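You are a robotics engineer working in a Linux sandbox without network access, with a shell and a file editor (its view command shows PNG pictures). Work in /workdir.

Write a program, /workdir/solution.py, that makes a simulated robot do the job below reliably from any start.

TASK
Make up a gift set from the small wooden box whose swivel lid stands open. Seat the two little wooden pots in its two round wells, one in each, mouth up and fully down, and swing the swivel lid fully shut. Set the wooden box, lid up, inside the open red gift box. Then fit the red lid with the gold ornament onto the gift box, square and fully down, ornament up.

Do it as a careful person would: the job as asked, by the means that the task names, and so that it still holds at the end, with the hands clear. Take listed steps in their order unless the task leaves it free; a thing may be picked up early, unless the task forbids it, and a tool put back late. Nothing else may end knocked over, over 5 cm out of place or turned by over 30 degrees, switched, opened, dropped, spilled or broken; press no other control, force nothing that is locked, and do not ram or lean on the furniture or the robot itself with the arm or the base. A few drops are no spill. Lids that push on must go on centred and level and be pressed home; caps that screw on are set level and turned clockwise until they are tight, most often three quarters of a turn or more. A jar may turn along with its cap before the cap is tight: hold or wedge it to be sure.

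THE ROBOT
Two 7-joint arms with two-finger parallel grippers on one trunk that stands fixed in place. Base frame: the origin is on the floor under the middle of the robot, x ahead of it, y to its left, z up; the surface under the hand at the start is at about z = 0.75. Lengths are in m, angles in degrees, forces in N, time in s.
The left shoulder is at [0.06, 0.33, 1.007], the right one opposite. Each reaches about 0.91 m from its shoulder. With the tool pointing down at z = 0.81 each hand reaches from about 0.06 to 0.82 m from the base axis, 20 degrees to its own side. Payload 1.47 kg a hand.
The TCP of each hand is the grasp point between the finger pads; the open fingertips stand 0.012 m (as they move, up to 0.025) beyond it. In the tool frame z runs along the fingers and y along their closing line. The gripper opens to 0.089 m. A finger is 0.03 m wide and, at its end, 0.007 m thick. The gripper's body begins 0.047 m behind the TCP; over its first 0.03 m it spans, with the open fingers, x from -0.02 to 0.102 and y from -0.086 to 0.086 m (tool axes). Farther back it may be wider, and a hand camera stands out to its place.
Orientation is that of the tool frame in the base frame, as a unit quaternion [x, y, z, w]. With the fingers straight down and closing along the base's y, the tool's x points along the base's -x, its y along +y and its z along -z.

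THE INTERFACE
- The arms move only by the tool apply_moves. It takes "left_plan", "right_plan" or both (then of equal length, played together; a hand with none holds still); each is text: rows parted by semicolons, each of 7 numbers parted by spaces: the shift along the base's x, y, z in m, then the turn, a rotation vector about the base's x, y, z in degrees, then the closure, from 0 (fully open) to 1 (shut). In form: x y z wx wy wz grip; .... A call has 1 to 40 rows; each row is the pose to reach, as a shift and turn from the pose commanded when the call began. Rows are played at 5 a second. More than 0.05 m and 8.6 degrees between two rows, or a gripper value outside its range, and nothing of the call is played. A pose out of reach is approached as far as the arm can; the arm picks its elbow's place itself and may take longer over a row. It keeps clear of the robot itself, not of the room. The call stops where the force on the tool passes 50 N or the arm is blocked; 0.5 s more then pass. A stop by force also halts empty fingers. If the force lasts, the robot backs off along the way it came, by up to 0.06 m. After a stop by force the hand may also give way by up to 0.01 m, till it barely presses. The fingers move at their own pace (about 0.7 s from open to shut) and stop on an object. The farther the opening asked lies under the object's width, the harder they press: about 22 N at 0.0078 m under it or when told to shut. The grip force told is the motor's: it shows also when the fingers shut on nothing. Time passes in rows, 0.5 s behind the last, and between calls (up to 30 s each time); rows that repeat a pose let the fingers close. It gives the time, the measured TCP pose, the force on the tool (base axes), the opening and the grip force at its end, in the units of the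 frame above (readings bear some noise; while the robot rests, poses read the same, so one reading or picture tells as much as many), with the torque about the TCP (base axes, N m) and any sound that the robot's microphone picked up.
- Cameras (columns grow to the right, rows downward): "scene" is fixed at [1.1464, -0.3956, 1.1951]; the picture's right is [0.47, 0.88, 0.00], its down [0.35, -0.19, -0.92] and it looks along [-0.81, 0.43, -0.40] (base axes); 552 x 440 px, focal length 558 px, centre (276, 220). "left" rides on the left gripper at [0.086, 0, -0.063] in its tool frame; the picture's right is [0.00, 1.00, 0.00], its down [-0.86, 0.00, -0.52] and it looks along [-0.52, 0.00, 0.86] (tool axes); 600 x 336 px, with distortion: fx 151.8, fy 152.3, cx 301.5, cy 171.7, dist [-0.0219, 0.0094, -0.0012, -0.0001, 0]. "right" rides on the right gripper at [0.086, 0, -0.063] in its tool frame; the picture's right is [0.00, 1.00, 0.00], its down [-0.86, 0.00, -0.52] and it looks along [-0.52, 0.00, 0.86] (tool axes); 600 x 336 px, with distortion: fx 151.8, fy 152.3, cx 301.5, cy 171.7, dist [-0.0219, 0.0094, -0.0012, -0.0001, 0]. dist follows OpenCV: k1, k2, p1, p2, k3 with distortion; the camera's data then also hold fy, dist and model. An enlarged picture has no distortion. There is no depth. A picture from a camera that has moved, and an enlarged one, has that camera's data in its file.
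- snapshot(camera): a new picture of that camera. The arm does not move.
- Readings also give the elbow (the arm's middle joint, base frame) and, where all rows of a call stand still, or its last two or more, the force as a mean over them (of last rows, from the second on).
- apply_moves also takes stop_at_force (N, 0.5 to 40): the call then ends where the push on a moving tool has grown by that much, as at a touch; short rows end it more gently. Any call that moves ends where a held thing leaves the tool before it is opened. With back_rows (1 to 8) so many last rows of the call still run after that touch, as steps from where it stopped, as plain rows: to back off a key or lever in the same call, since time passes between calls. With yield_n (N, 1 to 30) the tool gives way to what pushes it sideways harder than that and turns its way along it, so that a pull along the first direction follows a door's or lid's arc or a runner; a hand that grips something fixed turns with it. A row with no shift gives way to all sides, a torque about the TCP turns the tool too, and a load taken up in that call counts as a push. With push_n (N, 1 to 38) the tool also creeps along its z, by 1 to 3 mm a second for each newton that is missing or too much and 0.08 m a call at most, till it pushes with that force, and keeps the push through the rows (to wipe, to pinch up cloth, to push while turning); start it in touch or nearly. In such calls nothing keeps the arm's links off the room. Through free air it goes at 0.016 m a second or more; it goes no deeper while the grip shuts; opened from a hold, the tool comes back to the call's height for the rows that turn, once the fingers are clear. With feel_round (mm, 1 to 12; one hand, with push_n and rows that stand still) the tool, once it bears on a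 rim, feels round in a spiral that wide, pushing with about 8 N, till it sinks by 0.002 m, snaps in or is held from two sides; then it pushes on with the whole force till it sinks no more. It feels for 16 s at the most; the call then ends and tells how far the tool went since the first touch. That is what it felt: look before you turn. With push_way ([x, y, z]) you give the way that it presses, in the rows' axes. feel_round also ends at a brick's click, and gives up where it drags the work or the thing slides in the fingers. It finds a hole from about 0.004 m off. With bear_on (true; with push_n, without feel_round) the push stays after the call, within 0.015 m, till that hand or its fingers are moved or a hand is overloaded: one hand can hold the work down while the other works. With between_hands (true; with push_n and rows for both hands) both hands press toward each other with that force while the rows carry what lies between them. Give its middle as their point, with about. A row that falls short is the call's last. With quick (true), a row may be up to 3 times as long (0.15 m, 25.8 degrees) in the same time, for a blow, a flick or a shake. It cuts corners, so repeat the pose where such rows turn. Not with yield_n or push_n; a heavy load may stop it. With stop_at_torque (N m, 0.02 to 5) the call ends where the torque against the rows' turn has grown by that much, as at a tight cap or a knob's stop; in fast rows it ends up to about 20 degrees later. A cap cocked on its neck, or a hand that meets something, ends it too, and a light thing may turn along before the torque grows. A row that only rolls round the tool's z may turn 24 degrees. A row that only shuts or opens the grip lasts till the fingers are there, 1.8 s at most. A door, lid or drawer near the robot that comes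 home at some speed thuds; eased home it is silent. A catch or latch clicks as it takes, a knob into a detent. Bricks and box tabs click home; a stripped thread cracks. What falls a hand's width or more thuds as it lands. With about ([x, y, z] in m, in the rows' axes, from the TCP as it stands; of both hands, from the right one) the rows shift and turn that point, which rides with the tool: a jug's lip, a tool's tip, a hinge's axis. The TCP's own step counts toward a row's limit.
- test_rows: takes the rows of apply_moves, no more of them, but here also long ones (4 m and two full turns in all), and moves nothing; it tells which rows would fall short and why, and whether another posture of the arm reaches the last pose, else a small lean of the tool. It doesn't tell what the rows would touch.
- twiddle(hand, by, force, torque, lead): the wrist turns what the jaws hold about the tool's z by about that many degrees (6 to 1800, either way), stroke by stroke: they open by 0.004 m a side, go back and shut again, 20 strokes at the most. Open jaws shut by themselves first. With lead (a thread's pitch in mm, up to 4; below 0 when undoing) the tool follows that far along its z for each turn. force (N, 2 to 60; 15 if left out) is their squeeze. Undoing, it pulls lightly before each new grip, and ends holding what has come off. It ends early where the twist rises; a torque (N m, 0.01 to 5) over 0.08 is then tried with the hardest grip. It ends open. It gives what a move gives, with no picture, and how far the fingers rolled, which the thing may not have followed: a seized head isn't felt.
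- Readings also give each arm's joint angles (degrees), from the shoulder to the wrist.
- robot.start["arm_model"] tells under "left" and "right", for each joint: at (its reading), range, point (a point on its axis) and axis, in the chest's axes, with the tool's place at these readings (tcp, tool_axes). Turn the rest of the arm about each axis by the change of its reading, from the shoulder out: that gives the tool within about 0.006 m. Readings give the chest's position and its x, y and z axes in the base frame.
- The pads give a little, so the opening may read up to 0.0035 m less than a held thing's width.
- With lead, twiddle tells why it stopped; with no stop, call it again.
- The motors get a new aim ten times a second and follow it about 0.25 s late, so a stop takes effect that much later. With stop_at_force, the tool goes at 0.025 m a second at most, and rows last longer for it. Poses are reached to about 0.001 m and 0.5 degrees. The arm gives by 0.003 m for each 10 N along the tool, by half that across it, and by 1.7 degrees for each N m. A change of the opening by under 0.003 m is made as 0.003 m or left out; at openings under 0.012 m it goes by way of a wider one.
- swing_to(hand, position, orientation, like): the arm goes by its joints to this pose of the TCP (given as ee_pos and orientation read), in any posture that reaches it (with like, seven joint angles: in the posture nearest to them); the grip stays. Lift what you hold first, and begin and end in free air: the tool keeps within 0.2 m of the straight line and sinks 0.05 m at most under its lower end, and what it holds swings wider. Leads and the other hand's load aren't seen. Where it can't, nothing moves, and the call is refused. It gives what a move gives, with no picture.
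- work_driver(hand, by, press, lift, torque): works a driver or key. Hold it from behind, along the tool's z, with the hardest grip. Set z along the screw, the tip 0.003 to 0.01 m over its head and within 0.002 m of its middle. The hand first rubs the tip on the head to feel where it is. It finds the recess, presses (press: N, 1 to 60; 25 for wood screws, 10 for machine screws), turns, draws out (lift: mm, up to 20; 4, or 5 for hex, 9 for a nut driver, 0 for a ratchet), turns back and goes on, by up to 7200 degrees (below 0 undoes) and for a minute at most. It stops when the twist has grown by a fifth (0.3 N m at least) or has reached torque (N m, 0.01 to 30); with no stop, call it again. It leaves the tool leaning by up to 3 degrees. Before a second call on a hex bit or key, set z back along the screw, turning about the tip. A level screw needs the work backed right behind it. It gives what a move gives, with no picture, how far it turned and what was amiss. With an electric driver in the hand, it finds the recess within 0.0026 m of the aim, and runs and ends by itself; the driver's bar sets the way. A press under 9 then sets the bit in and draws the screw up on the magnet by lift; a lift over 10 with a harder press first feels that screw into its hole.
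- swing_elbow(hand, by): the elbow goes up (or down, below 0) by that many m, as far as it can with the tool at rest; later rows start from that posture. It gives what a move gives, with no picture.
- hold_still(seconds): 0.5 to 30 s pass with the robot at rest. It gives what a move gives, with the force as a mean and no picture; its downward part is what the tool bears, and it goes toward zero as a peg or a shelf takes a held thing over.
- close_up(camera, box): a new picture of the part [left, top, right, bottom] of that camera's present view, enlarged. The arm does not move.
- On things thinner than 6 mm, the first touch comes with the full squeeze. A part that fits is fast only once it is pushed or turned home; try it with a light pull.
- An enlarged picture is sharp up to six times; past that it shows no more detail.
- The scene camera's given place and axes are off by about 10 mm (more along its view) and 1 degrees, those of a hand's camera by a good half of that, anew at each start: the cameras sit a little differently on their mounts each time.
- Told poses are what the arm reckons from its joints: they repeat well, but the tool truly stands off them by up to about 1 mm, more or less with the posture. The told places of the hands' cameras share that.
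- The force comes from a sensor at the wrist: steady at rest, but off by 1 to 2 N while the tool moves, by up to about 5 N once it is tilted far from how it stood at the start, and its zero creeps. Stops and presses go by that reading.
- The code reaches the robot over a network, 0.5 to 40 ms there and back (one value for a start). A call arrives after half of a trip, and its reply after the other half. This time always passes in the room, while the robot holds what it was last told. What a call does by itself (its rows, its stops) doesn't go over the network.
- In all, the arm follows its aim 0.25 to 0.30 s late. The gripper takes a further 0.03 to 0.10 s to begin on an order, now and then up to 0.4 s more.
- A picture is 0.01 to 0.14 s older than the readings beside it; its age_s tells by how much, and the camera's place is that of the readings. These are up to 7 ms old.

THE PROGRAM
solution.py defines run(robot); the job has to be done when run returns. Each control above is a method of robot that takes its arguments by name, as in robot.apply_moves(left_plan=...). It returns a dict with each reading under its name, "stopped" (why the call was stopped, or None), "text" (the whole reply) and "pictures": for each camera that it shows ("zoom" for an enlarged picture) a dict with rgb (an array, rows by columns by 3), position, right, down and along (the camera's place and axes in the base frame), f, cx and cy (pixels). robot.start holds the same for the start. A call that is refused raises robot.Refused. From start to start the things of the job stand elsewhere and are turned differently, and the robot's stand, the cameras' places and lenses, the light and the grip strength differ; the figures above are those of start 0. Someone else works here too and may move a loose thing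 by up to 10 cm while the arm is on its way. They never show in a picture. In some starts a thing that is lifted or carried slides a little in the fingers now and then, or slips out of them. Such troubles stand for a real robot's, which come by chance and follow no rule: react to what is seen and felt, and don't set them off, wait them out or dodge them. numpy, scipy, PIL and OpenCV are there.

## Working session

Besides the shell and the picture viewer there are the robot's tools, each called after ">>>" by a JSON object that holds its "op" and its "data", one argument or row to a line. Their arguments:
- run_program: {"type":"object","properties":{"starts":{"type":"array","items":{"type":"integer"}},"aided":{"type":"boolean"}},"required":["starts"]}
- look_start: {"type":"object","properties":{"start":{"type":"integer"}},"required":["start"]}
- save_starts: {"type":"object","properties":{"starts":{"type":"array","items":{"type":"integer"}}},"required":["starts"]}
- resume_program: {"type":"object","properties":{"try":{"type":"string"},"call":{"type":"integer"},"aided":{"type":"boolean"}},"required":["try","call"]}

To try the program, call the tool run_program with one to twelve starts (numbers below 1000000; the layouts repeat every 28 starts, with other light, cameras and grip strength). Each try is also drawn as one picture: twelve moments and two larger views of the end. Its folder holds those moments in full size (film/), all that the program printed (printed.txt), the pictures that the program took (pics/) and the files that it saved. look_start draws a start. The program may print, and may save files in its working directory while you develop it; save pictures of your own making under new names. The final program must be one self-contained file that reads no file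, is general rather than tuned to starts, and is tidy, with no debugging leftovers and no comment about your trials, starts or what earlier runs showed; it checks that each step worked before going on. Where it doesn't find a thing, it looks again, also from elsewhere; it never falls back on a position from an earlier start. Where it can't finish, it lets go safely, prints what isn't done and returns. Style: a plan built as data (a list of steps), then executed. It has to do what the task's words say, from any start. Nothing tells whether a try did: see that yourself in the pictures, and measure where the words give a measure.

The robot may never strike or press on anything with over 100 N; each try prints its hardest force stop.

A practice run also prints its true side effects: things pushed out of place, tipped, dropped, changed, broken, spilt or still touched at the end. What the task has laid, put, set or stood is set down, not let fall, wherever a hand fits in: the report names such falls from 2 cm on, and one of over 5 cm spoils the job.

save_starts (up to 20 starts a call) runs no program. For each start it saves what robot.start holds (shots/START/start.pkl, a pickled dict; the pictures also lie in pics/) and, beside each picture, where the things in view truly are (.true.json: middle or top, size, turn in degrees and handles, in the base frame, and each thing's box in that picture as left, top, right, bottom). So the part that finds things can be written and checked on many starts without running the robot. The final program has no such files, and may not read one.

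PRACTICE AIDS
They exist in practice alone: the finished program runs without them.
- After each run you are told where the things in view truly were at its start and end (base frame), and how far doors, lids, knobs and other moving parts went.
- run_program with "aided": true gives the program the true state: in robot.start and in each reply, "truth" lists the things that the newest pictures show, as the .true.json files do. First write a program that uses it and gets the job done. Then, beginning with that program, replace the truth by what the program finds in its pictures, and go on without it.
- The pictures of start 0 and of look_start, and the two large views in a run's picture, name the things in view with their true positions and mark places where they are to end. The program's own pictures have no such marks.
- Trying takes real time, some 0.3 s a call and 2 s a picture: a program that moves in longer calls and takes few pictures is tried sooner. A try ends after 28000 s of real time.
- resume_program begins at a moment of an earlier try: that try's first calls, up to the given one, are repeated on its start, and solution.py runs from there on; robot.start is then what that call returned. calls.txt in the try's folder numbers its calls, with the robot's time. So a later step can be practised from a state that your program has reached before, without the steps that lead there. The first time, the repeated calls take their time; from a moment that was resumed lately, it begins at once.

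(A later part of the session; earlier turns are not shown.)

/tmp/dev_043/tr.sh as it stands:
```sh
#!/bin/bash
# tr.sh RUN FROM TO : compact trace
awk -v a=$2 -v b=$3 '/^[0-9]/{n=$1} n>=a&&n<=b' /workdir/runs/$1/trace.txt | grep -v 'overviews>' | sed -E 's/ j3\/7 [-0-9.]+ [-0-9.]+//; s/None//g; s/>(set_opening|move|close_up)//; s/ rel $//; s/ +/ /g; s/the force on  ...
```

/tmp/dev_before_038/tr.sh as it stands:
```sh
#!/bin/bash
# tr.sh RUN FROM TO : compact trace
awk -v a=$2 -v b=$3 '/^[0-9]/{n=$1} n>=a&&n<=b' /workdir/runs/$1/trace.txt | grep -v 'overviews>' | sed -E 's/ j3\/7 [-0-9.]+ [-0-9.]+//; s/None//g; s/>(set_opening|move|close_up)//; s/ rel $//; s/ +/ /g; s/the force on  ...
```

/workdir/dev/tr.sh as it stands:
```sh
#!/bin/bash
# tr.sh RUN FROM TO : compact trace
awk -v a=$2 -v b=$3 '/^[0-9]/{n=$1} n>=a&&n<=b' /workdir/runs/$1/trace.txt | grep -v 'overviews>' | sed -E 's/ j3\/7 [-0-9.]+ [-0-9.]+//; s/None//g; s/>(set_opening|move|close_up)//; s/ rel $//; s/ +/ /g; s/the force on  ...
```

>>> {"op": "run_program", "data": {
  "starts": [96,94],
  "aided": true
}}

```text
start 96: the program ran to its end; ended at 303 s after 179 calls; force stops 0; side effects: none; picture: runs/048_start96/film.png
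truly, at the start (base frame, m): wooden pot middle [0.411, -0.333, 0.758], turned 20.0 degrees; pin end well top [0.558, -0.244, 0.752], turned 98.0 degrees; wooden pot middle [0.448, -0.28, 0.758], turned -6.0 degrees; free end well top [0.552, -0.199, 0.752], turned 98.0 degrees; swivel lid middle [0.557, -0.306, 0.78], turned to 120.0 degrees (shut 0.0, open 135.0); filled wooden box middle [0.555, -0.222, 0.763], turned 98.0 degrees; red gift box top [0.57, 0.08, 0.753], turned 90.0 degrees; red gift box lid middle [0.525, 0.334, 0.777], turned -13.0 degrees; red gift box middle [0.57, 0.08, 0.77], turned 90.0 degrees; wrapped parcel middle [0.766, -0.237, 0.868], turned 93.0 degrees; wrapped parcel middle [0.765, -0.238, 0.834], turned 93.0 degrees; wrapped parcel middle [0.763, -0.238, 0.801], turned 92.0 degrees; wrapped parcel middle [0.76, 0.085, 0.801], turned 91.0 degrees; swivel lid middle [0.824, -0.48, 0.866], turned to 0.0 degrees (shut 0.0, open 135.0); wrapped parcel middle [0.756, -0.031, 0.834], turned 92.0 degrees; wrapped parcel middle [0.763, 0.192, 0.801], turned 89.0 degrees
truly, at the end (base frame, m): pin end well top [0.57, 0.057, 0.756], turned 90.0 degrees; free end well top [0.57, 0.103, 0.756], turned 90.0 degrees; swivel lid middle [0.57, 0.08, 0.784], turned to 0.0 degrees (shut 0.0, open 135.0); filled wooden box middle [0.57, 0.08, 0.767], turned 90.0 degrees; red gift box top [0.57, 0.08, 0.753], turned 90.0 degrees; red gift box lid middle [0.57, 0.08, 0.783], turned -90.0 degrees; cut sheet of wrapping foil middle [0.48, -0.7, 0.75], its own corners [[0.574, -0.775, 0.751], [0.566, -0.615, 0.751], [0.386, -0.625, 0.75], [0.395, -0.784, 0.75]], 100% lying open
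truly, parts that move: swivel lid turns from 0 (shut) to 135 (open) degrees: 120 at the start, 120 to 120 on the way, 120 at the end; swivel lid turns from 0 (shut) to 135 (open) degrees: 0 at the start, 0 to 0 on the way, 0 at the end; swivel lid turns from 0 (shut) to 135 (open) degrees: 0 at the start, 0 to 0 on the way, 0 at the end; swivel lid turns from 0 (shut) to 135 (open) degrees: 120 at the start, -0 to 120 on the way, 0 at the end; swivel lid turns from 0 (shut) to 135 (open) degrees: -0 at the start, -0 to -0 on the way, -0 at the end; swivel lid turns from 0 (shut) to 135 (open) degrees: 21.8 at the start, 21.8 to 21.8 on the way, 21.8 at the end
set the wooden box in the gift box: the swivel lid stands ajar
The gift set is made up.
cpu 36

start 94: the program ran to its end; ended at 292 s after 177 calls; force stops 0; side effects: none; picture: runs/048_start94/film.png
truly, at the start (base frame, m): wooden pot middle [0.539, -0.359, 0.758], turned 81.0 degrees; pin end well top [0.651, -0.219, 0.752], turned 35.0 degrees; wooden pot middle [0.514, -0.101, 0.758], turned 150.0 degrees; free end well top [0.689, -0.193, 0.752], turned 35.0 degrees; swivel lid middle [0.596, -0.246, 0.78], turned to 120.0 degrees (shut 0.0, open 135.0); filled wooden box middle [0.67, -0.206, 0.763], turned 35.0 degrees; red gift box top [0.62, 0.03, 0.753], turned 90.0 degrees; red gift box lid middle [0.509, 0.329, 0.777], turned 159.0 degrees; red gift box middle [0.62, 0.03, 0.77], turned 90.0 degrees
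truly, at the end (base frame, m): pin end well top [0.62, 0.009, 0.756], turned 91.0 degrees; free end well top [0.62, 0.054, 0.756], turned 91.0 degrees; swivel lid middle [0.62, 0.031, 0.784], turned to 0.0 degrees (shut 0.0, open 135.0); filled wooden box middle [0.62, 0.031, 0.767], turned 91.0 degrees; red gift box top [0.621, 0.03, 0.753], turned 90.0 degrees; red gift box lid middle [0.621, 0.03, 0.783], turned 90.0 degrees; cut sheet of wrapping foil middle [0.53, -0.75, 0.75], its own corners [[0.624, -0.825, 0.751], [0.616, -0.665, 0.751], [0.436, -0.675, 0.75], [0.445, -0.834, 0.75]], 100% lying open
truly, parts that move: swivel lid turns from 0 (shut) to 135 (open) degrees: 120 at the start, 0 to 122.8 on the way, 0 at the end; swivel lid turns from 0 (shut) to 135 (open) degrees: 120 at the start, 120 to 120 on the way, 120 at the end; swivel lid turns from 0 (shut) to 135 (open) degrees: 0 at the start, 0 to 0 on the way, 0 at the end; swivel lid turns from 0 (shut) to 135 (open) degrees: 122.3 at the start, 122.3 to 122.3 on the way, 122.3 at the end
seat a pot in the well by the pin: the wooden box slipped out of the fingers
The gift set is made up.
cpu 39
```

```bash
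cd /workdir && dev/tr.sh 048_start96 15 125
```

```text
15 close_up calibrate
16 22.1 calibrate>swing [0.5359, 0.0802, 0.9003] yaw 15.7 w 0.0887
17 close_up calibrate
 fit Gift [0.5719 0.0806 0.79 ] [89.8 0. 0. ] 1.00 595.0 d [ 6.1 -0.1 0. ] [ 0.0035 0.0032 0.0054 0.2511 -0.7247 0.6765]
 fit Gift [0.5613 0.0799 0.79 ] [182.7 0. 0. ] 0.54 322.0 d [-4.6 -0.8 0. ] [-0.0048 -0.0016 0.0131 -0.1686 1.3894 -1.2395]
25 45.2 seat_pot>pick_pot>reach_for>approach>travel [0.4493, -0.2824, 0.845] yaw -70.1 w 0.0471
26 close_up seat_pot>pick_pot>reach_for>approach>look_at_pot
 fit Pot [ 0.4493 -0.28 0.7585] [0. 0.] 1.00 48.0 d [-0.3 0.4 0. ] 
27 46.2 seat_pot>pick_pot>descend [0.4498, -0.2795, 0.8454] yaw -70.0 w 0.0471
28 50.4 seat_pot>pick_pot>descend>feel [0.4499, -0.2801, 0.7784] yaw -70.0 w 0.0471
29 51.5 seat_pot>pick_pot>pick_up>pinch [0.4501, -0.2802, 0.7785] yaw -70.0 w 0.0329
30 53.7 seat_pot>pick_pot>pick_up [0.4493, -0.2788, 0.8251] yaw -70.1 w 0.0329
31 55.1 seat_pot>approach>travel [0.561, -0.2455, 0.8256] yaw -61.9 w 0.0329
32 close_up seat_pot>approach>sight_pot_and_well
 T wooden pot (0.56, -0.245, 0.805) 2.0 1 rel [ 0.9 -0.7 20.6]
 fit WholePot [ 0.5581 -0.2459 0.8051] [0. 0.] 0.49 33.0 d [-2.2 -0.6 3.5] 
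 fit WholePot [ 0.5562 -0.236 0.812 ] [0. 0.] 0.39 26.0 d [-1.8 4.9 6.4] 
 fit WholePot [ 0.5567 -0.24 0.8006] [0. 0.] 0.39 26.0 d [-1.3 0.8 -1. ] 
 fit Case [ 0.5564 -0.2217 0.75 ] [ 97.6 119.5] 0.83 147.0 d [-0.1 0.2 0. ] 
33 56.9 seat_pot>feel [0.5588, -0.2433, 0.8091] yaw -62.4 w 0.0329
34 close_up seat_pot>sight_pot_and_well
 T wooden pot (0.558, -0.243, 0.789) 2.0 1 rel [ 0.6 -0.6 20.1]
 fit WholePot [ 0.5597 -0.2435 0.7905] [0. 0.] 0.51 33.0 d [-1.9 5.3 2.3] 
 fit WholePot [ 0.5551 -0.2345 0.79 ] [0. 0.] 0.45 30.0 d [-1.9 5.4 5.8] 
 fit Case [ 0.5568 -0.2214 0.75 ] [ 98.7 119.5] 0.98 115.5 d [0.4 0.3 0. ] 
35 58.5 seat_pot>feel [0.5593, -0.2433, 0.8036] yaw -62.4 w 0.0329 stopped in row 4 (right hand): FORCE
36 59.6 seat_pot>feel>check_load [0.5594, -0.2433, 0.8036] yaw -62.4 w 0.0329
37 60.6 seat_pot>release [0.5594, -0.2433, 0.8035] yaw -62.4 w 0.0344
38 61.5 seat_pot>release [0.5594, -0.2433, 0.8036] yaw -62.4 w 0.0403
39 62.3 seat_pot>press_into_well>rise [0.5589, -0.2434, 0.816] yaw -62.4 w 0.0403
40 63.1 seat_pot>press_into_well [0.5605, -0.2442, 0.8164] yaw -62.4 w 0.0
41 66.4 seat_pot>press_into_well>feel [0.5609, -0.244, 0.7961] yaw -62.4 w 0.0 stopped in row 14 (right hand): FORCE
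42 71.7 seat_pot>press_into_well [0.5611, -0.2443, 0.7961] yaw -62.7 w 0.0
43 72.5 seat_pot>press_into_well [0.5596, -0.2439, 0.7977] yaw -62.5 w 0.0
44 73.9 seat_pot>press_into_well>feel [0.5599, -0.2437, 0.7961] yaw -62.7 w 0.0 stopped in row 4 (right hand): FORCE
45 79.3 seat_pot>press_into_well [0.5609, -0.2433, 0.796] yaw -62.0 w 0.0
46 80.1 seat_pot>press_into_well [0.56, -0.244, 0.7978] yaw -62.1 w 0.0
47 81.5 seat_pot>press_into_well>feel [0.5602, -0.2437, 0.7959] yaw -62.1 w 0.0 stopped in row 4 (right hand): FORCE
48 86.9 seat_pot>press_into_well [0.5607, -0.244, 0.7959] yaw -62.7 w 0.0
49 87.7 seat_pot>press_into_well [0.5597, -0.2446, 0.7978] yaw -62.7 w 0.0
50 89.2 seat_pot>press_into_well>feel [0.5602, -0.2443, 0.7961] yaw -62.4 w 0.0 stopped in row 5 (right hand): FORCE
51 94.5 seat_pot>press_into_well [0.5607, -0.2439, 0.796] yaw -62.2 w 0.0
52 95.3 seat_pot>press_into_well [0.5593, -0.2444, 0.7979] yaw -62.4 w 0.0
53 96.9 seat_pot>press_into_well>feel [0.5613, -0.2437, 0.7962] yaw -62.3 w 0.0 stopped in row 5 (right hand): FORCE
54 98.1 seat_pot>press_into_well>rise [0.5591, -0.2432, 0.844] yaw -62.4 w 0.0
55 99.5 seat_pot>press_into_well [0.5594, -0.2432, 0.8442] yaw -62.4 w 0.0623
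56 close_up seat_pot>press_into_well
 T wooden pot (0.557, -0.243, 0.761) -5.0 0 
 fit Case [ 0.5565 -0.222 0.75 ] [ 97.6 119.5] 1.00 181.0 d [-0.3 -0.6 0. ] 
57 101.5 seat_pot>pick_pot>reach_for>approach>travel [0.4128, -0.3341, 0.8452] yaw -100.0 w 0.0471
58 close_up seat_pot>pick_pot>reach_for>approach>look_at_pot
 fit Pot [ 0.4123 -0.3334 0.7585] [0. 0.] 1.00 48.0 d [-0. 0.2 0. ] 
59 105.5 seat_pot>pick_pot>descend>feel [0.4133, -0.3338, 0.7789] yaw -99.9 w 0.0471
60 106.9 seat_pot>pick_pot>pick_up>pinch [0.4132, -0.3338, 0.7788] yaw -99.9 w 0.0332
61 108.3 seat_pot>pick_pot>pick_up [0.4125, -0.3338, 0.8264] yaw -99.9 w 0.0332
62 110.3 seat_pot>approach>travel [0.5538, -0.2001, 0.8258] yaw -82.5 w 0.0332
63 close_up seat_pot>approach>sight_pot_and_well
 T wooden pot (0.553, -0.199, 0.806) 38.0 3 rel [ 1.1 -0.8 19.8]
 fit WholePot [ 0.5539 -0.1996 0.8068] [0. 0.] 0.77 50.0 d [1. 0.3 1.3] 
 fit WholePot [ 0.5527 -0.1955 0.8119] [0. 0.] 0.66 43.0 d [-0.9 9.4 6.4] 
 fit WholePot [ 0.5527 -0.1891 0.8137] [0. 0.] 0.51 34.0 d [0.4 5.8 8.2] 
 fit WholePot [ 0.5518 -0.188 0.8066] [0. 0.] 0.49 34.0 d [-0.5 7. 5.1] 
 fit Case [ 0.5569 -0.2219 0.75 ] [ 97.7 119.5] 0.92 65.0 d [0.4 0.1 0. ] 
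64 112.0 seat_pot>feel [0.5531, -0.1979, 0.8095] yaw -82.5 w 0.0332
65 close_up seat_pot>sight_pot_and_well
 T wooden pot (0.552, -0.197, 0.789) 38.0 3 rel [ 1. -1. 20.5]
 fit WholePot [ 0.5533 -0.1983 0.7939] [0. 0.] 0.57 37.0 d [-0.5 5.5 5.2] 
 fit WholePot [ 0.5521 -0.1863 0.794 ] [0. 0.] 0.59 40.0 d [-0.4 7.5 9.3] 
 fit Case [ 0.5566 -0.221 0.75 ] [ 97.8 119.5] 0.71 60.0 d [-0.3 0.9 0. ] 
66 113.8 seat_pot>feel [0.5532, -0.1979, 0.8039] yaw -82.5 w 0.0332 stopped in row 5 (right hand): FORCE
67 114.8 seat_pot>feel>check_load [0.5533, -0.1979, 0.8039] yaw -82.5 w 0.0332
68 115.8 seat_pot>release [0.5533, -0.1979, 0.8039] yaw -82.5 w 0.0344
69 117.0 seat_pot>release [0.5533, -0.1979, 0.8039] yaw -82.5 w 0.0403
70 117.8 seat_pot>press_into_well>rise [0.5529, -0.1981, 0.8159] yaw -82.5 w 0.0403
71 118.9 seat_pot>press_into_well [0.554, -0.198, 0.8164] yaw -82.5 w 0.0
72 122.3 seat_pot>press_into_well>feel [0.5542, -0.1982, 0.7961] yaw -82.5 w 0.0 stopped in row 14 (right hand): FORCE
73 127.7 seat_pot>press_into_well [0.5545, -0.1983, 0.7961] yaw -82.3 w 0.0
74 128.4 seat_pot>press_into_well [0.5531, -0.1989, 0.7982] yaw -82.3 w 0.0
75 129.9 seat_pot>press_into_well>feel [0.5533, -0.1982, 0.7962] yaw -82.3 w 0.0 stopped in row 5 (right hand): FORCE
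76 135.4 seat_pot>press_into_well [0.5549, -0.1985, 0.7962] yaw -82.6 w 0.0
77 136.4 seat_pot>press_into_well [0.5521, -0.1985, 0.7983] yaw -82.6 w 0.0
78 137.8 seat_pot>press_into_well>feel [0.5528, -0.1987, 0.7963] yaw -82.6 w 0.0 stopped in row 5 (right hand): FORCE
79 143.2 seat_pot>press_into_well [0.5531, -0.1986, 0.7961] yaw -82.1 w 0.0
80 144.0 seat_pot>press_into_well [0.5523, -0.1977, 0.7975] yaw -82.1 w 0.0
81 145.3 seat_pot>press_into_well>feel [0.5537, -0.1985, 0.7962] yaw -82.3 w 0.0 stopped in row 4 (right hand): FORCE
82 150.7 seat_pot>press_into_well [0.5541, -0.1977, 0.7962] yaw -82.6 w 0.0
83 151.5 seat_pot>press_into_well [0.5522, -0.1982, 0.798] yaw -82.7 w 0.0
84 152.9 seat_pot>press_into_well>feel [0.5537, -0.1978, 0.7962] yaw -82.7 w 0.0 stopped in row 5 (right hand): FORCE
85 154.1 seat_pot>press_into_well>rise [0.5535, -0.1979, 0.8448] yaw -82.7 w 0.0
86 155.5 seat_pot>press_into_well [0.5536, -0.1978, 0.8448] yaw -82.3 w 0.062
87 close_up seat_pot>press_into_well
 T wooden pot (0.553, -0.198, 0.761) 19.0 0 
 fit Case [ 0.5566 -0.2213 0.75 ] [ 97.8 119.5] 0.89 177.0 d [-0. -0.4 0. ] 
88 158.0 shut_case>approach>travel [0.5654, -0.2996, 0.8454] yaw -142.7 w 0.062
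89 close_up shut_case>approach>look_at_case
 fit Case [ 0.5564 -0.2221 0.75 ] [ 97.8 119.5] 0.89 243.5 d [-0.2 -0.7 0. ] 
90 160.9 shut_case>descend>feel [0.5654, -0.3009, 0.8015] yaw -142.6 w 0.062
91 162.3 shut_case>pinch [0.5654, -0.3008, 0.8019] yaw -142.6 w 0.048
92 167.4 shut_case [0.5626, -0.2298, 0.8022] yaw 91.1 w 0.048
93 169.1 shut_case [0.5623, -0.2302, 0.8022] yaw 91.1 w 0.062
94 170.2 shut_case>rise [0.5614, -0.2291, 0.8427] yaw 91.1 w 0.062
95 171.4 shut_case [0.5615, -0.2292, 0.8427] yaw 91.1 w 0.0887
96 close_up shut_case>look_at_case
 T wooden pot (0.571, -0.237, 0.761) -34.0 0 
 T wooden pot (0.588, -0.195, 0.761) -9.0 0 
 T swivel lid (0.562, -0.222, 0.78) 21.8
 T filled wooden box (0.58, -0.217, 0.763) 69.0 0 
 fit Case [ 0.5621 -0.2221 0.75 ] [91.6 -0.6] 0.83 100.0 d [ 5.7 -0.1 0. ] 
 fit Case [ 0.562 -0.2221 0.75 ] [91.6 -0.6] 0.83 102.0 d [-0. -0. 0.] 
 fit Case [ 0.5633 -0.2216 0.75 ] [90. 1.] 0.83 102.0 d [-3.2 -1.2 0. ] 
 fit Case [ 0.5719 -0.2188 0.75 ] [79.6 11.4] 0.51 70.0 d [0.5 0.1 0. ] 
 fit Case [ 0.5803 -0.2175 0.75 ] [69.5 21.4] 0.88 138.0 d [3.8 0.5 0. ] 
 fit Case [ 0.5803 -0.2175 0.75 ] [69.5 21.4] 0.88 138.0 d [-1.3 0.2 0. ] 
 fit Case [ 0.562 -0.2221 0.75 ] [270.4 0.6] 0.83 97.0 d [3.5 1.4 0. ] 
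 fit Case [ 0.562 -0.2221 0.75 ] [270.4 0.6] 0.83 97.0 d [8.4 2.8 0. ] 
 fit Case [ 0.562 -0.2221 0.75 ] [270.4 0.6] 0.83 97.0 d [13.4 3.7 0. ] 
 fit Case [ 0.4959 -0.1935 0.75 ] [176.1 95.2] 0.41 87.0 d [ 1.7 -7.6 0. ] 
97 177.2 pack_case>pick_case>reach_for>approach>travel [0.5621, -0.2232, 0.8444] yaw -102.3 w 0.062
98 178.1 pack_case>pick_case>reach_for>approach>travel [0.5622, -0.2227, 0.8449] yaw -88.5 w 0.062
99 close_up pack_case>pick_case>reach_for>approach>look>look_at_case
 fit Case [ 0.5635 -0.2211 0.75 ] [90.2 0.8] 0.86 107.0 d [1.4 1.1 0. ] 
 fit Case [ 0.5635 -0.2211 0.75 ] [90.2 0.8] 0.86 107.0 d [-0. -0. 0.] 
 fit Case [ 0.5635 -0.2211 0.75 ] [90.2 0.8] 0.86 107.0 d [-3.3 -1.3 0. ] 
 fit Case [ 0.5715 -0.2184 0.75 ] [80.3 10.7] 0.58 77.0 d [-0.1 -0. 0. ] 
 fit Case [ 0.5808 -0.2173 0.75 ] [69.1 21.8] 0.96 145.0 d [4.1 0.2 0. ] 
 fit Case [ 0.5808 -0.2173 0.75 ] [69.1 21.8] 0.96 145.0 d [-1. -0.2 0. ] 
 fit Case [ 0.5622 -0.2216 0.75 ] [270.2 0.8] 0.85 103.0 d [3.4 1.3 0. ] 
 fit Case [ 0.5622 -0.2216 0.75 ] [270.2 0.8] 0.85 105.0 d [8.2 2.7 0. ] 
 fit Case [ 0.5495 -0.2252 0.75 ] [254.9 16. ] 0.47 66.0 d [0.7 0.1 0. ] 
 fit Case [ 0.497 -0.159 0.75 ] [135.5 135.5] 0.46 93.0 d [0.4 1.2 0. ] 
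108 193.4 survey_wooden_things>swing [0.5719, 0.0799, 0.921] yaw 13.8 w 0.0887
109 close_up survey_wooden_things
110 206.8 survey_wooden_things>inspect_case>study_case>approach>travel [0.5808, -0.2169, 0.8442] yaw -110.4 w 0.062
111 close_up survey_wooden_things>inspect_case>study_case>approach>look_at_case
 fit Case [ 0.5811 -0.2174 0.75 ] [69.3 21.5] 0.95 148.0 d [0.5 0.4 0. ] 
112 208.1 shut_case>approach>travel [0.5634, -0.2308, 0.8439] yaw -89.1 w 0.062
113 close_up shut_case>approach>look_at_case
 fit Case [ 0.5809 -0.2177 0.75 ] [69.2 21.8] 1.00 151.5 d [-0.2 -0.4 0. ] 
114 211.0 shut_case>descend>feel [0.5626, -0.2319, 0.8018] yaw -89.2 w 0.062
115 212.1 shut_case>pinch [0.5635, -0.2326, 0.8025] yaw -89.2 w 0.048
116 214.5 shut_case [0.5818, -0.2255, 0.8024] yaw -117.9 w 0.048 heard: thud
117 216.1 shut_case [0.5816, -0.2254, 0.8024] yaw -118.0 w 0.062
118 217.3 shut_case>rise [0.5819, -0.2271, 0.8428] yaw -118.0 w 0.062
119 218.7 shut_case [0.5822, -0.2268, 0.843] yaw -118.0 w 0.0887
120 close_up shut_case>look_at_case
 T wooden pot (0.574, -0.235, 0.761) -42.0 0 
 T wooden pot (0.595, -0.196, 0.761) -13.0 0 
 T swivel lid (0.585, -0.217, 0.78) 0.1
 T filled wooden box (0.585, -0.217, 0.763) 62.0 0 
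 fit Case [ 0.5855 -0.2165 0.75 ] [63.2 -1.6] 0.93 113.0 d [4.6 1.2 0. ] 
 fit Case [ 0.5859 -0.2165 0.75 ] [62.8 -1.1] 1.00 124.5 d [ 0.4 -0. 0. ] 
 fit Case [ 0.5877 -0.2167 0.75 ] [60.8 0.9] 0.86 108.0 d [-3.5 0.5 0. ] 
 fit Case [ 0.5877 -0.2167 0.75 ] [60.8 0.9] 0.86 108.0 d [-8.5 1.6 0. ] 
 fit Case [ 0.6007 -0.2199 0.75 ] [45. 16.7] 0.58 81.0 d [-0.2 0.1 0. ] 
 fit Case [ 0.6308 -0.2741 0.75 ] [-33.4 95.1] 0.48 101.0 d [1.2 4.9 0. ] 
 fit Case [ 0.586 -0.2165 0.75 ] [240.6 1.1] 1.00 125.0 d [ 3.3 -0.5 0. ] 
 fit Case [ 0.586 -0.2165 0.75 ] [240.6 1.1] 1.00 125.0 d [ 8.3 -1.7 0. ] 
 fit Case [ 0.5752 -0.2141 0.75 ] [227.5 14.1] 0.61 85.0 d [ 2.3 -0.9 0. ] 
 fit Case [ 0.5601 -0.1301 0.75 ] [106.3 135.3] 0.55 111.0 d [0.8 0.7 0. ] 
121 219.8 pack_case>pick_case>reach_for>approach>travel [0.5851, -0.2158, 0.8452] yaw -116.8 w 0.062
122 close_up pack_case>pick_case>reach_for>approach>look>look_at_case
 fit Case [ 0.586 -0.2164 0.75 ] [62.7 -1.1] 0.99 124.5 d [0.4 0.1 0. ] 
 fit Case [ 0.586 -0.2164 0.75 ] [62.7 -1.1] 0.99 123.5 d [ 0. -0. 0.] 
 fit Case [ 0.5878 -0.2166 0.75 ] [60.6 1.1] 0.88 111.0 d [-3.3 0.5 0. ] 
 fit Case [ 0.5878 -0.2166 0.75 ] [60.6 1.1] 0.88 110.0 d [-8.3 1.6 0. ] 
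 fit Case [ 0.5999 -0.2195 0.75 ] [45.9 15.8] 0.58 80.0 d [-1. 0.4 0. ] 
 fit Case [ 0.6314 -0.2677 0.75 ] [-26.1 87.7] 0.49 100.0 d [0.1 1.1 0. ] 
 fit Case [ 0.5861 -0.2164 0.75 ] [240.7 0.9] 1.00 127.0 d [ 3.5 -0.5 0. ] 
 fit Case [ 0.5861 -0.2164 0.75 ] [240.7 0.9] 1.00 126.0 d [ 8.4 -1.7 0. ] 
 fit Case [ 0.5732 -0.2132 0.75 ] [225. 16.5] 0.58 84.0 d [ 0.4 -0.2 0. ] 
 fit Case [ 0.5602 -0.1299 0.75 ] [106.2 135.4] 0.55 110.0 d [0.9 0.8 0. ] 
123 223.9 pack_case>pick_case>descend>feel [0.586, -0.2164, 0.7816] yaw -117.3 w 0.062
124 225.1 pack_case>pick_case>pick_up>pinch [0.586, -0.2165, 0.7817] yaw -117.3 w 0.048
125 226.9 pack_case>pick_case>pick_up [0.5856, -0.2164, 0.8458] yaw -117.3 w 0.048
```

```bash
cd /workdir && cat runs/043_start96/printed.txt; sed -n 30,75p runs/043_start96/calls.txt | cut -c1-200
```

```text
seat a pot in the well by the pin: the pot does not stand mouth up on the floor of its well
fit the red lid on the gift box: the fingers did not close on the red lid
The gift set is made up.
30 56.1 s apply_moves
31 56.1 s close_up
32 57.8 s apply_moves
33 57.9 s close_up
34 59.9 s apply_moves
35 60.9 s hold_still
36 61.9 s apply_moves
37 62.9 s apply_moves
38 63.8 s apply_moves
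39 65.0 s apply_moves
40 68.2 s apply_moves
41 73.6 s apply_moves
42 74.5 s apply_moves
43 76.0 s apply_moves
44 81.3 s apply_moves
45 82.1 s apply_moves
46 83.5 s apply_moves
47 88.9 s apply_moves
48 89.7 s apply_moves
49 91.2 s apply_moves
50 96.5 s apply_moves
51 97.3 s apply_moves
52 98.7 s apply_moves
53 99.9 s apply_moves
54 101.5 s apply_moves
55 101.5 s close_up
56 103.0 s apply_moves
57 104.3 s swing_to
58 105.7 s apply_moves
59 105.7 s snapshot
60 107.9 s swing_to
61 107.9 s snapshot
62 109.2 s swing_to
63 109.2 s snapshot
64 115.4 s swing_to
65 115.4 s close_up
66 127.5 s apply_moves
67 127.5 s close_up
68 128.8 s apply_moves
69 129.9 s apply_moves
70 135.3 s apply_moves
71 136.7 s apply_moves
72 142.1 s apply_moves
73 142.9 s apply_moves
74 144.3 s apply_moves
75 149.7 s apply_moves
```

```bash
cd /workdir && cat > dev/zoff.py <<'E'
import glob,re,numpy as np,collections
D=collections.defaultdict(lambda:[[],[],[],[]])
for f in sorted(glob.glob('runs/*/trace.txt')):
    s=int(f.split('start')[1].split('/')[0]); run=int(f.split('/')[1][:3])
    if run<18: continue
    for l in open(f):
        m=re.match(r'\d+ [\d.]+ (\S+) \[([-\d.]+), ([-\d.]+), ([-\d.]+)\]',l)
        if not m: continue
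        z=float(m[4])
        if m[1].endswith('press_into_well>feel') and 'stopped' in l: D[s][0].append(z)
        if m[1]=='seat_pot>feel' and z<.806: D[s][1].append((z,'stopped' in l))
        if m[1]=='pack_case>stand_load>feel' and 'stopped' in l: D[s][2].append(z)
        if m[1]=='fit_cover>feel' and 'stopped' in l: D[s][3].append(z)
rows=[]
for s,(a,b,c,d) in D.items():
    if a: rows.append((round((min(a)-.79377)*1e3,1),s,len(a),[round((z-.8015)*1e3,1) for z,st in b if st][:3],[round((z-.7859)*1e3,1) for z in c][:2]))
for r in sorted(rows): print(*r)
v=np.array([r[0] for r in rows]); print(len(v),v.mean(),v.std())
E
python3 dev/zoff.py
```

```text
-2.1 16 25 [] [3.2, 6.9]
-1.6 73 2 [] [6.3, 5.8]
-1.2 18 2 [] [0.1]
-1.2 63 3 [] [-0.5]
-1.1 68 2 [] [-0.3]
-1.0 2 6 [] [1.0, 37.4]
-1.0 37 2 [] [0.9]
-1.0 61 9 [] [0.2, 0.1]
-1.0 70 7 [] [0.3, -0.1]
-0.9 81 3 [] [0.4]
-0.8 1 2 [] [-0.1]
-0.8 9 8 [] [-0.1, 7.1]
-0.8 32 2 [] [0.6]
-0.8 36 2 [] [0.4]
-0.8 47 20 [] []
-0.8 51 3 [] [-0.1]
-0.8 62 5 [] [-0.3, 0.2]
-0.8 64 2 [] [0.3]
-0.8 85 2 [] [-0.5]
-0.7 5 6 [] [0.2, 1.7]
-0.7 22 2 [] [-0.1]
-0.7 40 2 [] [0.2]
-0.7 66 6 [] [0.5, 0.1]
-0.7 71 2 [] [3.6, 3.6]
-0.7 78 2 [] [-0.1]
-0.7 94 2 [] [-0.3]
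-0.6 7 2 [] [0.2]
-0.6 11 5 [] [0.4, 5.2]
-0.6 15 3 [] [0.2]
-0.6 19 2 [] [0.1]
-0.6 29 4 [] [1.0, 7.0]
-0.6 30 2 [] [0.5]
-0.6 33 2 [] [-0.1]
-0.6 39 2 [] [0.4]
-0.6 83 4 [] [0.2]
-0.6 86 7 [] [-0.4]
-0.5 0 2 [] [0.2, 0.2]
-0.5 10 3 [] [0.5]
-0.5 27 3 [] [0.0]
-0.5 34 2 [] [0.1]
-0.5 49 2 [] [5.1, 5.1]
-0.5 50 10 [] []
-0.5 57 2 [] [0.6]
-0.5 58 6 [] [0.4, 0.3]
-0.5 72 3 [] [0.2]
-0.5 74 2 [] [0.1]
-0.5 76 3 [] [0.1]
-0.5 77 2 [] [3.2]
-0.5 80 2 [] [0.3]
-0.5 88 2 [] [0.3]
-0.4 3 7 [] [0.2, 5.5]
-0.4 4 8 [-0.1] [0.5, 6.3]
-0.4 6 5 [] [0.4, 6.0]
-0.4 13 2 [] [0.2]
-0.4 23 3 [] [0.6]
-0.4 24 4 [] [0.3]
-0.4 31 2 [] [0.1]
-0.4 35 2 [] [3.2]
-0.4 60 2 [] [0.6]
-0.4 65 2 [] [5.2, 5.0]
-0.4 67 2 [] [-0.7]
-0.4 69 2 [] [0.2]
-0.4 75 2 [-0.4] [-0.2]
-0.3 25 4 [] [0.3]
-0.3 46 7 [] []
-0.3 59 2 [] [0.7]
-0.3 84 2 [] [0.0]
-0.2 12 2 [] [0.7]
-0.2 17 3 [0.0] [-0.1]
-0.2 21 3 [] [0.3]
-0.2 38 2 [] [-0.1]
-0.2 42 2 [] [4.6, 4.2]
-0.2 44 32 [] []
-0.2 52 2 [] [0.1]
-0.2 54 2 [] [0.7]
-0.2 55 2 [-0.2] [0.2]
-0.2 79 2 [] [4.4, 0.0]
-0.2 87 2 [] [4.5, 4.5]
-0.1 56 2 [] [0.0]
-0.1 82 2 [] [0.7]
0.0 14 4 [0.0] [0.3, 0.1]
0.0 20 3 [0.0, -0.1] [0.6]
0.0 41 8 [0.2, 0.1, 0.1] [0.6, -0.1]
0.3 8 6 [0.6, 0.3] [0.2, -0.1]
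0.4 28 2 [0.5] [0.1]
0.7 53 2 [0.6, 0.6] [0.4]
2.1 96 10 [2.1, 2.4] [13.3, 13.0]
87 -0.4885057471264368 0.47280655988513826
```

```bash
cd /workdir && dev/tr.sh 048_start96 125 200 | grep -v 'fit BoxedCase\|fit Case' ; python3 - <<'E'
import pickle,glob
print(glob.glob('/workdir/shots/*')[:100])
E
```

```text
125 226.9 pack_case>pick_case>pick_up [0.5856, -0.2164, 0.8458] yaw -117.3 w 0.048
126 228.8 pack_case>travel [0.5719, -0.0548, 0.8461] yaw -90.2 w 0.048
127 230.5 pack_case>approach>travel [0.5718, 0.0795, 0.8456] yaw -90.4 w 0.048
128 close_up pack_case>approach>look_at_gift>look_at_red
 T wooden pot (0.569, 0.058, 0.811) -15.0 0 rel [-21.4 -2.8 34.6]
 T wooden pot (0.57, 0.102, 0.811) 14.0 0 rel [22.6 -2.2 34.5]
 T swivel lid (0.571, 0.079, 0.83) -0.0 rel [-0.5 -0.9 15.6]
 T filled wooden box (0.571, 0.079, 0.814) 90.0 0 rel [-0.4 -1. 31.6]
 fit Gift [0.5717 0.0803 0.79 ] [89.9 0. 0. ] 1.00 80.0 d [ 0.2 -0.2 0. ] 
 fit Gift [0.5717 0.0803 0.79 ] [89.9 0. 0. ] 1.00 80.0 d [ 0.2 -0.2 0. ] 
 fit Gift [0.5675 0.0778 0.79 ] [179.6 0. 0. ] 0.29 23.0 d [-3.9 -2.7 0. ] 
 fit Gift [0.5676 0.0843 0.79 ] [179.9 0. 0. ] 0.72 56.0 d [-3.8 3.8 0. ] 
129 231.5 pack_case>stand_load [0.5714, 0.0806, 0.8454] yaw -89.8 w 0.048
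130 234.8 pack_case>stand_load>feel [0.5719, 0.0806, 0.7992] yaw -89.8 w 0.048 stopped in row 13 (right hand): FORCE
131 235.8 pack_case>stand_load>feel>check_load [0.5719, 0.0807, 0.7992] yaw -89.8 w 0.048
132 237.5 pack_case>stand_load>feel [0.5717, 0.0811, 0.7989] yaw -89.8 w 0.048 stopped in row 6 (right hand): FORCE
133 238.5 pack_case>stand_load>feel>check_load [0.5712, 0.0808, 0.7992] yaw -89.8 w 0.048
134 240.0 pack_case>stand_load>release [0.5717, 0.081, 0.7988] yaw -89.8 w 0.0493
135 241.2 pack_case>stand_load>release [0.5716, 0.081, 0.7988] yaw -89.8 w 0.058
136 242.4 pack_case>stand_load>rise [0.5707, 0.0809, 0.8448] yaw -89.8 w 0.058
137 243.8 pack_case>rise [0.5711, 0.0813, 0.9194] yaw -89.8 w 0.0887
138 close_up pack_case
 T wooden pot (0.569, 0.059, 0.765) -14.0 0 
 T wooden pot (0.568, 0.103, 0.765) 15.0 0 
 T swivel lid (0.57, 0.08, 0.784) 0.0
 T filled wooden box (0.57, 0.08, 0.767) 90.0 0 
 fit Gift [0.5721 0.0806 0.79 ] [89.8 0. 0. ] 1.00 120.0 d [0.4 0.3 0. ] 
 fit Gift [0.5721 0.0806 0.79 ] [89.8 0. 0. ] 1.00 120.0 d [0.4 0.3 0. ] 
 fit Gift [0.568 0.077 0.79 ] [179.6 0. 0. ] 0.51 63.0 d [-3.7 -3.3 0. ] 
 fit Gift [0.568 0.077 0.79 ] [179.6 0. 0. ] 0.51 63.0 d [-3.7 -3.3 0. ] 
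139 246.3 take_arm>park>swing [0.3287, -0.5196, 1.0193] yaw -95.3 w 0.0887
144 255.5 calibrate>swing [0.5453, 0.1515, 0.9408] yaw 179.5 w 0.0887
145 close_up calibrate
146 257.4 calibrate>swing [0.5055, 0.0812, 0.9204] yaw 115.6 w 0.0887
147 close_up calibrate
148 259.4 calibrate>swing [0.5755, 0.1312, 0.9505] yaw 63.8 w 0.0887
149 close_up calibrate
150 260.7 calibrate>swing [0.5955, 0.0409, 0.9298] yaw 31.8 w 0.0887
151 close_up calibrate
152 262.4 calibrate>swing [0.5449, 0.082, 0.9003] yaw -2.1 w 0.0887
153 close_up calibrate
 fit Gift [0.5703 0.0795 0.79 ] [90. 0. 0.] 1.00 601.0 d [-5.1 -1.7 0. ] [ 2.100e-03 -2.300e-03 -4.000e-04 1.196e-01 -7.576e-01 1.922e-01]
 fit Gift [0.5692 0.0788 0.79 ] [179.4 0. 0. ] 0.52 303.0 d [-6.2 -2.5 0. ] [ 2.8500e-02 -5.4000e-03 -2.4000e-03 2.2700e-02 -5.6809e+00 -2.4362e+00]
159 272.6 fit_cover>reach_for>approach>travel [0.5239, 0.3327, 0.8729] yaw 167.1 w 0.0381
160 close_up fit_cover>reach_for>approach>look_at_cover>look_at_red
 fit Cover [0.5251 0.3333 0.7883] [167. 0. 0.] 1.00 103.0 d [ 1. -0.5 0. ] 
 fit Cover [0.5251 0.3333 0.7883] [167. 0. 0.] 1.00 103.0 d [ 1. -0.5 0. ] 
 fit Cover [0.5216 0.3381 0.7883] [257. 0. 0.] 0.38 37.0 d [-2.4 4.3 0. ] 
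 fit Cover [0.5299 0.3361 0.7883] [257. 0. 0.] 0.60 59.0 d [5.8 2.4 0. ] 
161 276.3 fit_cover>descend>feel [0.5245, 0.3327, 0.8149] yaw 166.9 w 0.0381
162 277.7 fit_cover>pinch [0.5245, 0.3326, 0.8152] yaw 166.9 w 0.0236
163 close_up fit_cover>look_at_cover>look_at_red
 T red gift box lid (0.524, 0.332, 0.777) -13.0 0 
 fit Cover [0.5249 0.3315 0.7883] [167. 0. 0.] 1.00 104.0 d [-0. -1. 0.] 
 fit Cover [0.5249 0.3315 0.7883] [167. 0. 0.] 1.00 104.0 d [-0. -1. 0.] 
 fit Cover [0.5214 0.3364 0.7883] [256.9 0. 0. ] 0.37 36.0 d [-3.5 3.9 0. ] 
 fit Cover [0.5296 0.3344 0.7883] [257. 0. 0.] 0.60 59.0 d [4.7 1.9 0. ] 
164 279.5 fit_cover>pick_up [0.5246, 0.3329, 0.8801] yaw 166.9 w 0.0236
165 282.3 fit_cover>approach>travel [0.5714, 0.1139, 0.8793] yaw 90.1 w 0.0236
166 close_up fit_cover>approach>sight_cover_and_gift
 T red gift box lid (0.57, 0.113, 0.839) -91.0 5 rel [ 0.7 1.3 40.3]
 fit Cover [0.5702 0.1118 0.8527] [89.3 -0.5 2.5] 0.70 73.0 d [ 0. -1.4 0.3] 
 fit Cover [0.5702 0.1118 0.8499] [89.4 -0.6 4.6] 1.00 104.0 d [-0. -1.3 -2.5] 
 fit Cover [0.5702 0.1125 0.8511] [179. -0.2 0.6] 0.33 32.0 d [-0. -0.7 -1.3] 
 fit Cover [0.5702 0.1079 0.8455] [179.4 -0.6 4.6] 0.85 84.0 d [-0. -5.3 -6.9] 
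 fit Gift [0.5699 0.0793 0.79 ] [89.9 0. 0. ] 1.00 34.0 d [-0. -0.1 0. ] 
 fit Gift [0.5699 0.0793 0.79 ] [89.9 0. 0. ] 1.00 34.0 d [-0. -0.1 0. ] 
167 283.4 fit_cover>lower_cover [0.5692, 0.0808, 0.8656] yaw 90.5 w 0.0236
168 286.0 fit_cover>lower_cover>feel [0.5685, 0.0812, 0.8539] yaw 90.5 w 0.0236
169 288.4 fit_cover>lower_cover>feel [0.5691, 0.0808, 0.8295] yaw 90.5 w 0.0236
170 290.7 fit_cover>lower_cover>feel [0.5694, 0.0808, 0.8238] yaw 90.5 w 0.0236 stopped in row 9 (left hand): FORCE
171 291.8 fit_cover>lower_cover>feel>check_load [0.3304, -0.5197, 1.0201] yaw -95.2 w 0.0887
172 293.8 fit_cover>feel [0.5695, 0.0813, 0.8237] yaw 90.5 w 0.0236 stopped in row 8 (left hand): FORCE
173 294.8 fit_cover>feel>check_load [0.3303, -0.5197, 1.0201] yaw -95.2 w 0.0887
174 296.4 fit_cover>release [0.5689, 0.0811, 0.8231] yaw 90.5 w 0.0251
175 297.5 fit_cover>release [0.5689, 0.0811, 0.8231] yaw 90.5 w 0.0391
176 298.7 fit_cover>rise [0.5692, 0.0811, 0.8773] yaw 90.5 w 0.0391
177 close_up fit_cover>look_at_cover>look_at_red
 T red gift box lid (0.57, 0.08, 0.783) -90.0 0 
 fit Cover [0.5705 0.0796 0.7943] [89.8 -0. -0. ] 1.00 103.0 d [0.6 0.3 0.3] 
 fit Cover [0.5705 0.0796 0.7943] [89.8 -0. -0. ] 1.00 103.0 d [0.6 0.3 0.3] 
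 fit Cover [0.5665 0.0817 0.7946] [180.5 0.9 0.2] 0.37 36.0 d [-3.4 2.4 0.6] 
 fit Cover [0.5833 0.0755 0.7945] [180. -0. 15.1] 0.89 83.0 d [13.4 -3.8 0.5] 
178 300.0 park>swing>rise [0.5688, 0.0818, 0.9196] yaw 90.5 w 0.0391
179 302.8 park>swing [0.331, 0.5199, 1.0196] yaw 95.1 w 0.0391
['/workdir/shots/3', '/workdir/shots/39', '/workdir/shots/23', '/workdir/shots/33', '/workdir/shots/8', '/workdir/shots/5', '/workdir/shots/17', '/workdir/shots/35', '/workdir/shots/26', '/workdir/shots/27', '/workdir/shots/21', '/workdir/shots/9', '/workdir/shots/2', '/workdir/shots/11', '/workdir/shots/25', '/workdir/shots/13', '/workdir/shots/6', '/workdir/shots/14', '/workdir/shots/19', '/workdir/shots/29', '/workdir/shots/30', '/workdir/shots/24', '/workdir/shots/36', '/workdir/shots/7', '/workdir/shots/0', '/workdir/shots/31', '/workdir/shots/22', '/workdir/shots/20', '/workdir/shots/10', '/workdir/shots/18', '/workdir/shots/15', '/workdir/shots/32', '/workdir/shots/37', '/workdir/shots/12', '/workdir/shots/16', '/workdir/shots/4', '/workdir/shots/38', '/workdir/shots/1', '/workdir/shots/28', '/workdir/shots/34']
```

```bash
cd /workdir && cat dev/ed.py; ls -t dev/t*.py /tmp/*.py | head; cat dev/L.py; grep -l 'ajar' dev/t*.py /tmp/*.py
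```

```text
def sub(f,a,b,n=1):
    f='/workdir/dev/'+F[f]; s=open(f).read(); assert a in s,(f,a); open(f,'w').write(s.replace(a,b) if n==0 else s.replace(a,b,n))
def between(f,a,b,new):
    f='/workdir/dev/'+F[f]; s=open(f).read(); i=s.index(a); j=s.index(b,i) if b else len(s); open(f,'w').write(s[:i]+new+s[j:])
F={1:'p1_head.py',2:'p2_vision.py',3:'p3_search.py',4:'p4_arm.py',5:'p5_bench.py',6:'p6_task.py',7:'p7_plan.py',9:'p9_debug.py'}
/tmp/clean_048.py
/tmp/aj2.py
/tmp/aj.py
/tmp/v.py
/tmp/final_candidate.py
/tmp/a.py
/tmp/solution_debug.py
/tmp/b.py
dev/t15.py
dev/t12.py
import sys,pickle; sys.path.insert(0,'/workdir/dev')
from gift import *
import gift
def load(run):
    return {e['n']:e for e in pickle.load(open(f'/workdir/runs/{run}/log.pkl','rb'))}
def view(e):
    m=0.0015 if e['cal'] else 0.006
    return View(e['pic'],e['mount'],[b.grown(m) for b in hand_blocks(e['pos'],e['axes'],e['width'])[:6]])
def draw(e,items=(),w=420):
    v=view(e); im=np.array(e['pic']['rgb'])[...,::-1].copy(); s=w/im.shape[1]
    im=cv2.resize(im,None,fx=s,fy=s,interpolation=cv2.INTER_AREA)
    for shape,pose in items:
        o=shape.outline(pose,v.eye)
        for p in v.project(o.points[(o.weight>0)&v.shows(o.points)]): cv2.circle(im,tuple(int(round(x)) for x in (p+.5)*s-.5),1,(0,255,0),-1)
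    cv2.putText(im,str(e['n']),(3,14),0,.5,(0,255,255),1); return im
def mont(ims,cols,fn='/workdir/dev/m.png'):
    rows=[]
    for i in range(0,len(ims),cols):
        r=ims[i:i+cols]; h=max(x.shape[0] for x in r)
        rows.append(np.hstack([np.pad(x,((0,h-x.shape[0]),(0,0),(0,0))) for x in r]))
    w=max(r.shape[1] for r in rows)
    cv2.imwrite(fn,np.vstack([np.pad(r,((0,0),(0,w-r.shape[1]),(0,0))) for r in rows]))
def truth(e,name): return [t for t in e['truth'] or [] if t['name']==name and 'centre' in t and t['centre'][0]<.8]
np.set_printoptions(suppress=True,linewidth=170,precision=4)
def show(e,shape,p,w=600,screens=()):
    v=view(e); im=draw(e,[(shape,p)],w); s=w/e['pic']['rgb'].shape[1]
    for q in match_edges(v,shape,p,.0012,screens).pixels: cv2.circle(im,tuple(int(x) for x in (q+.5)*s),1,(255,255,0),-1)
    return im
/tmp/aj.py
/tmp/clean_048.py
/tmp/final_candidate.py
/tmp/solution_debug.py
```

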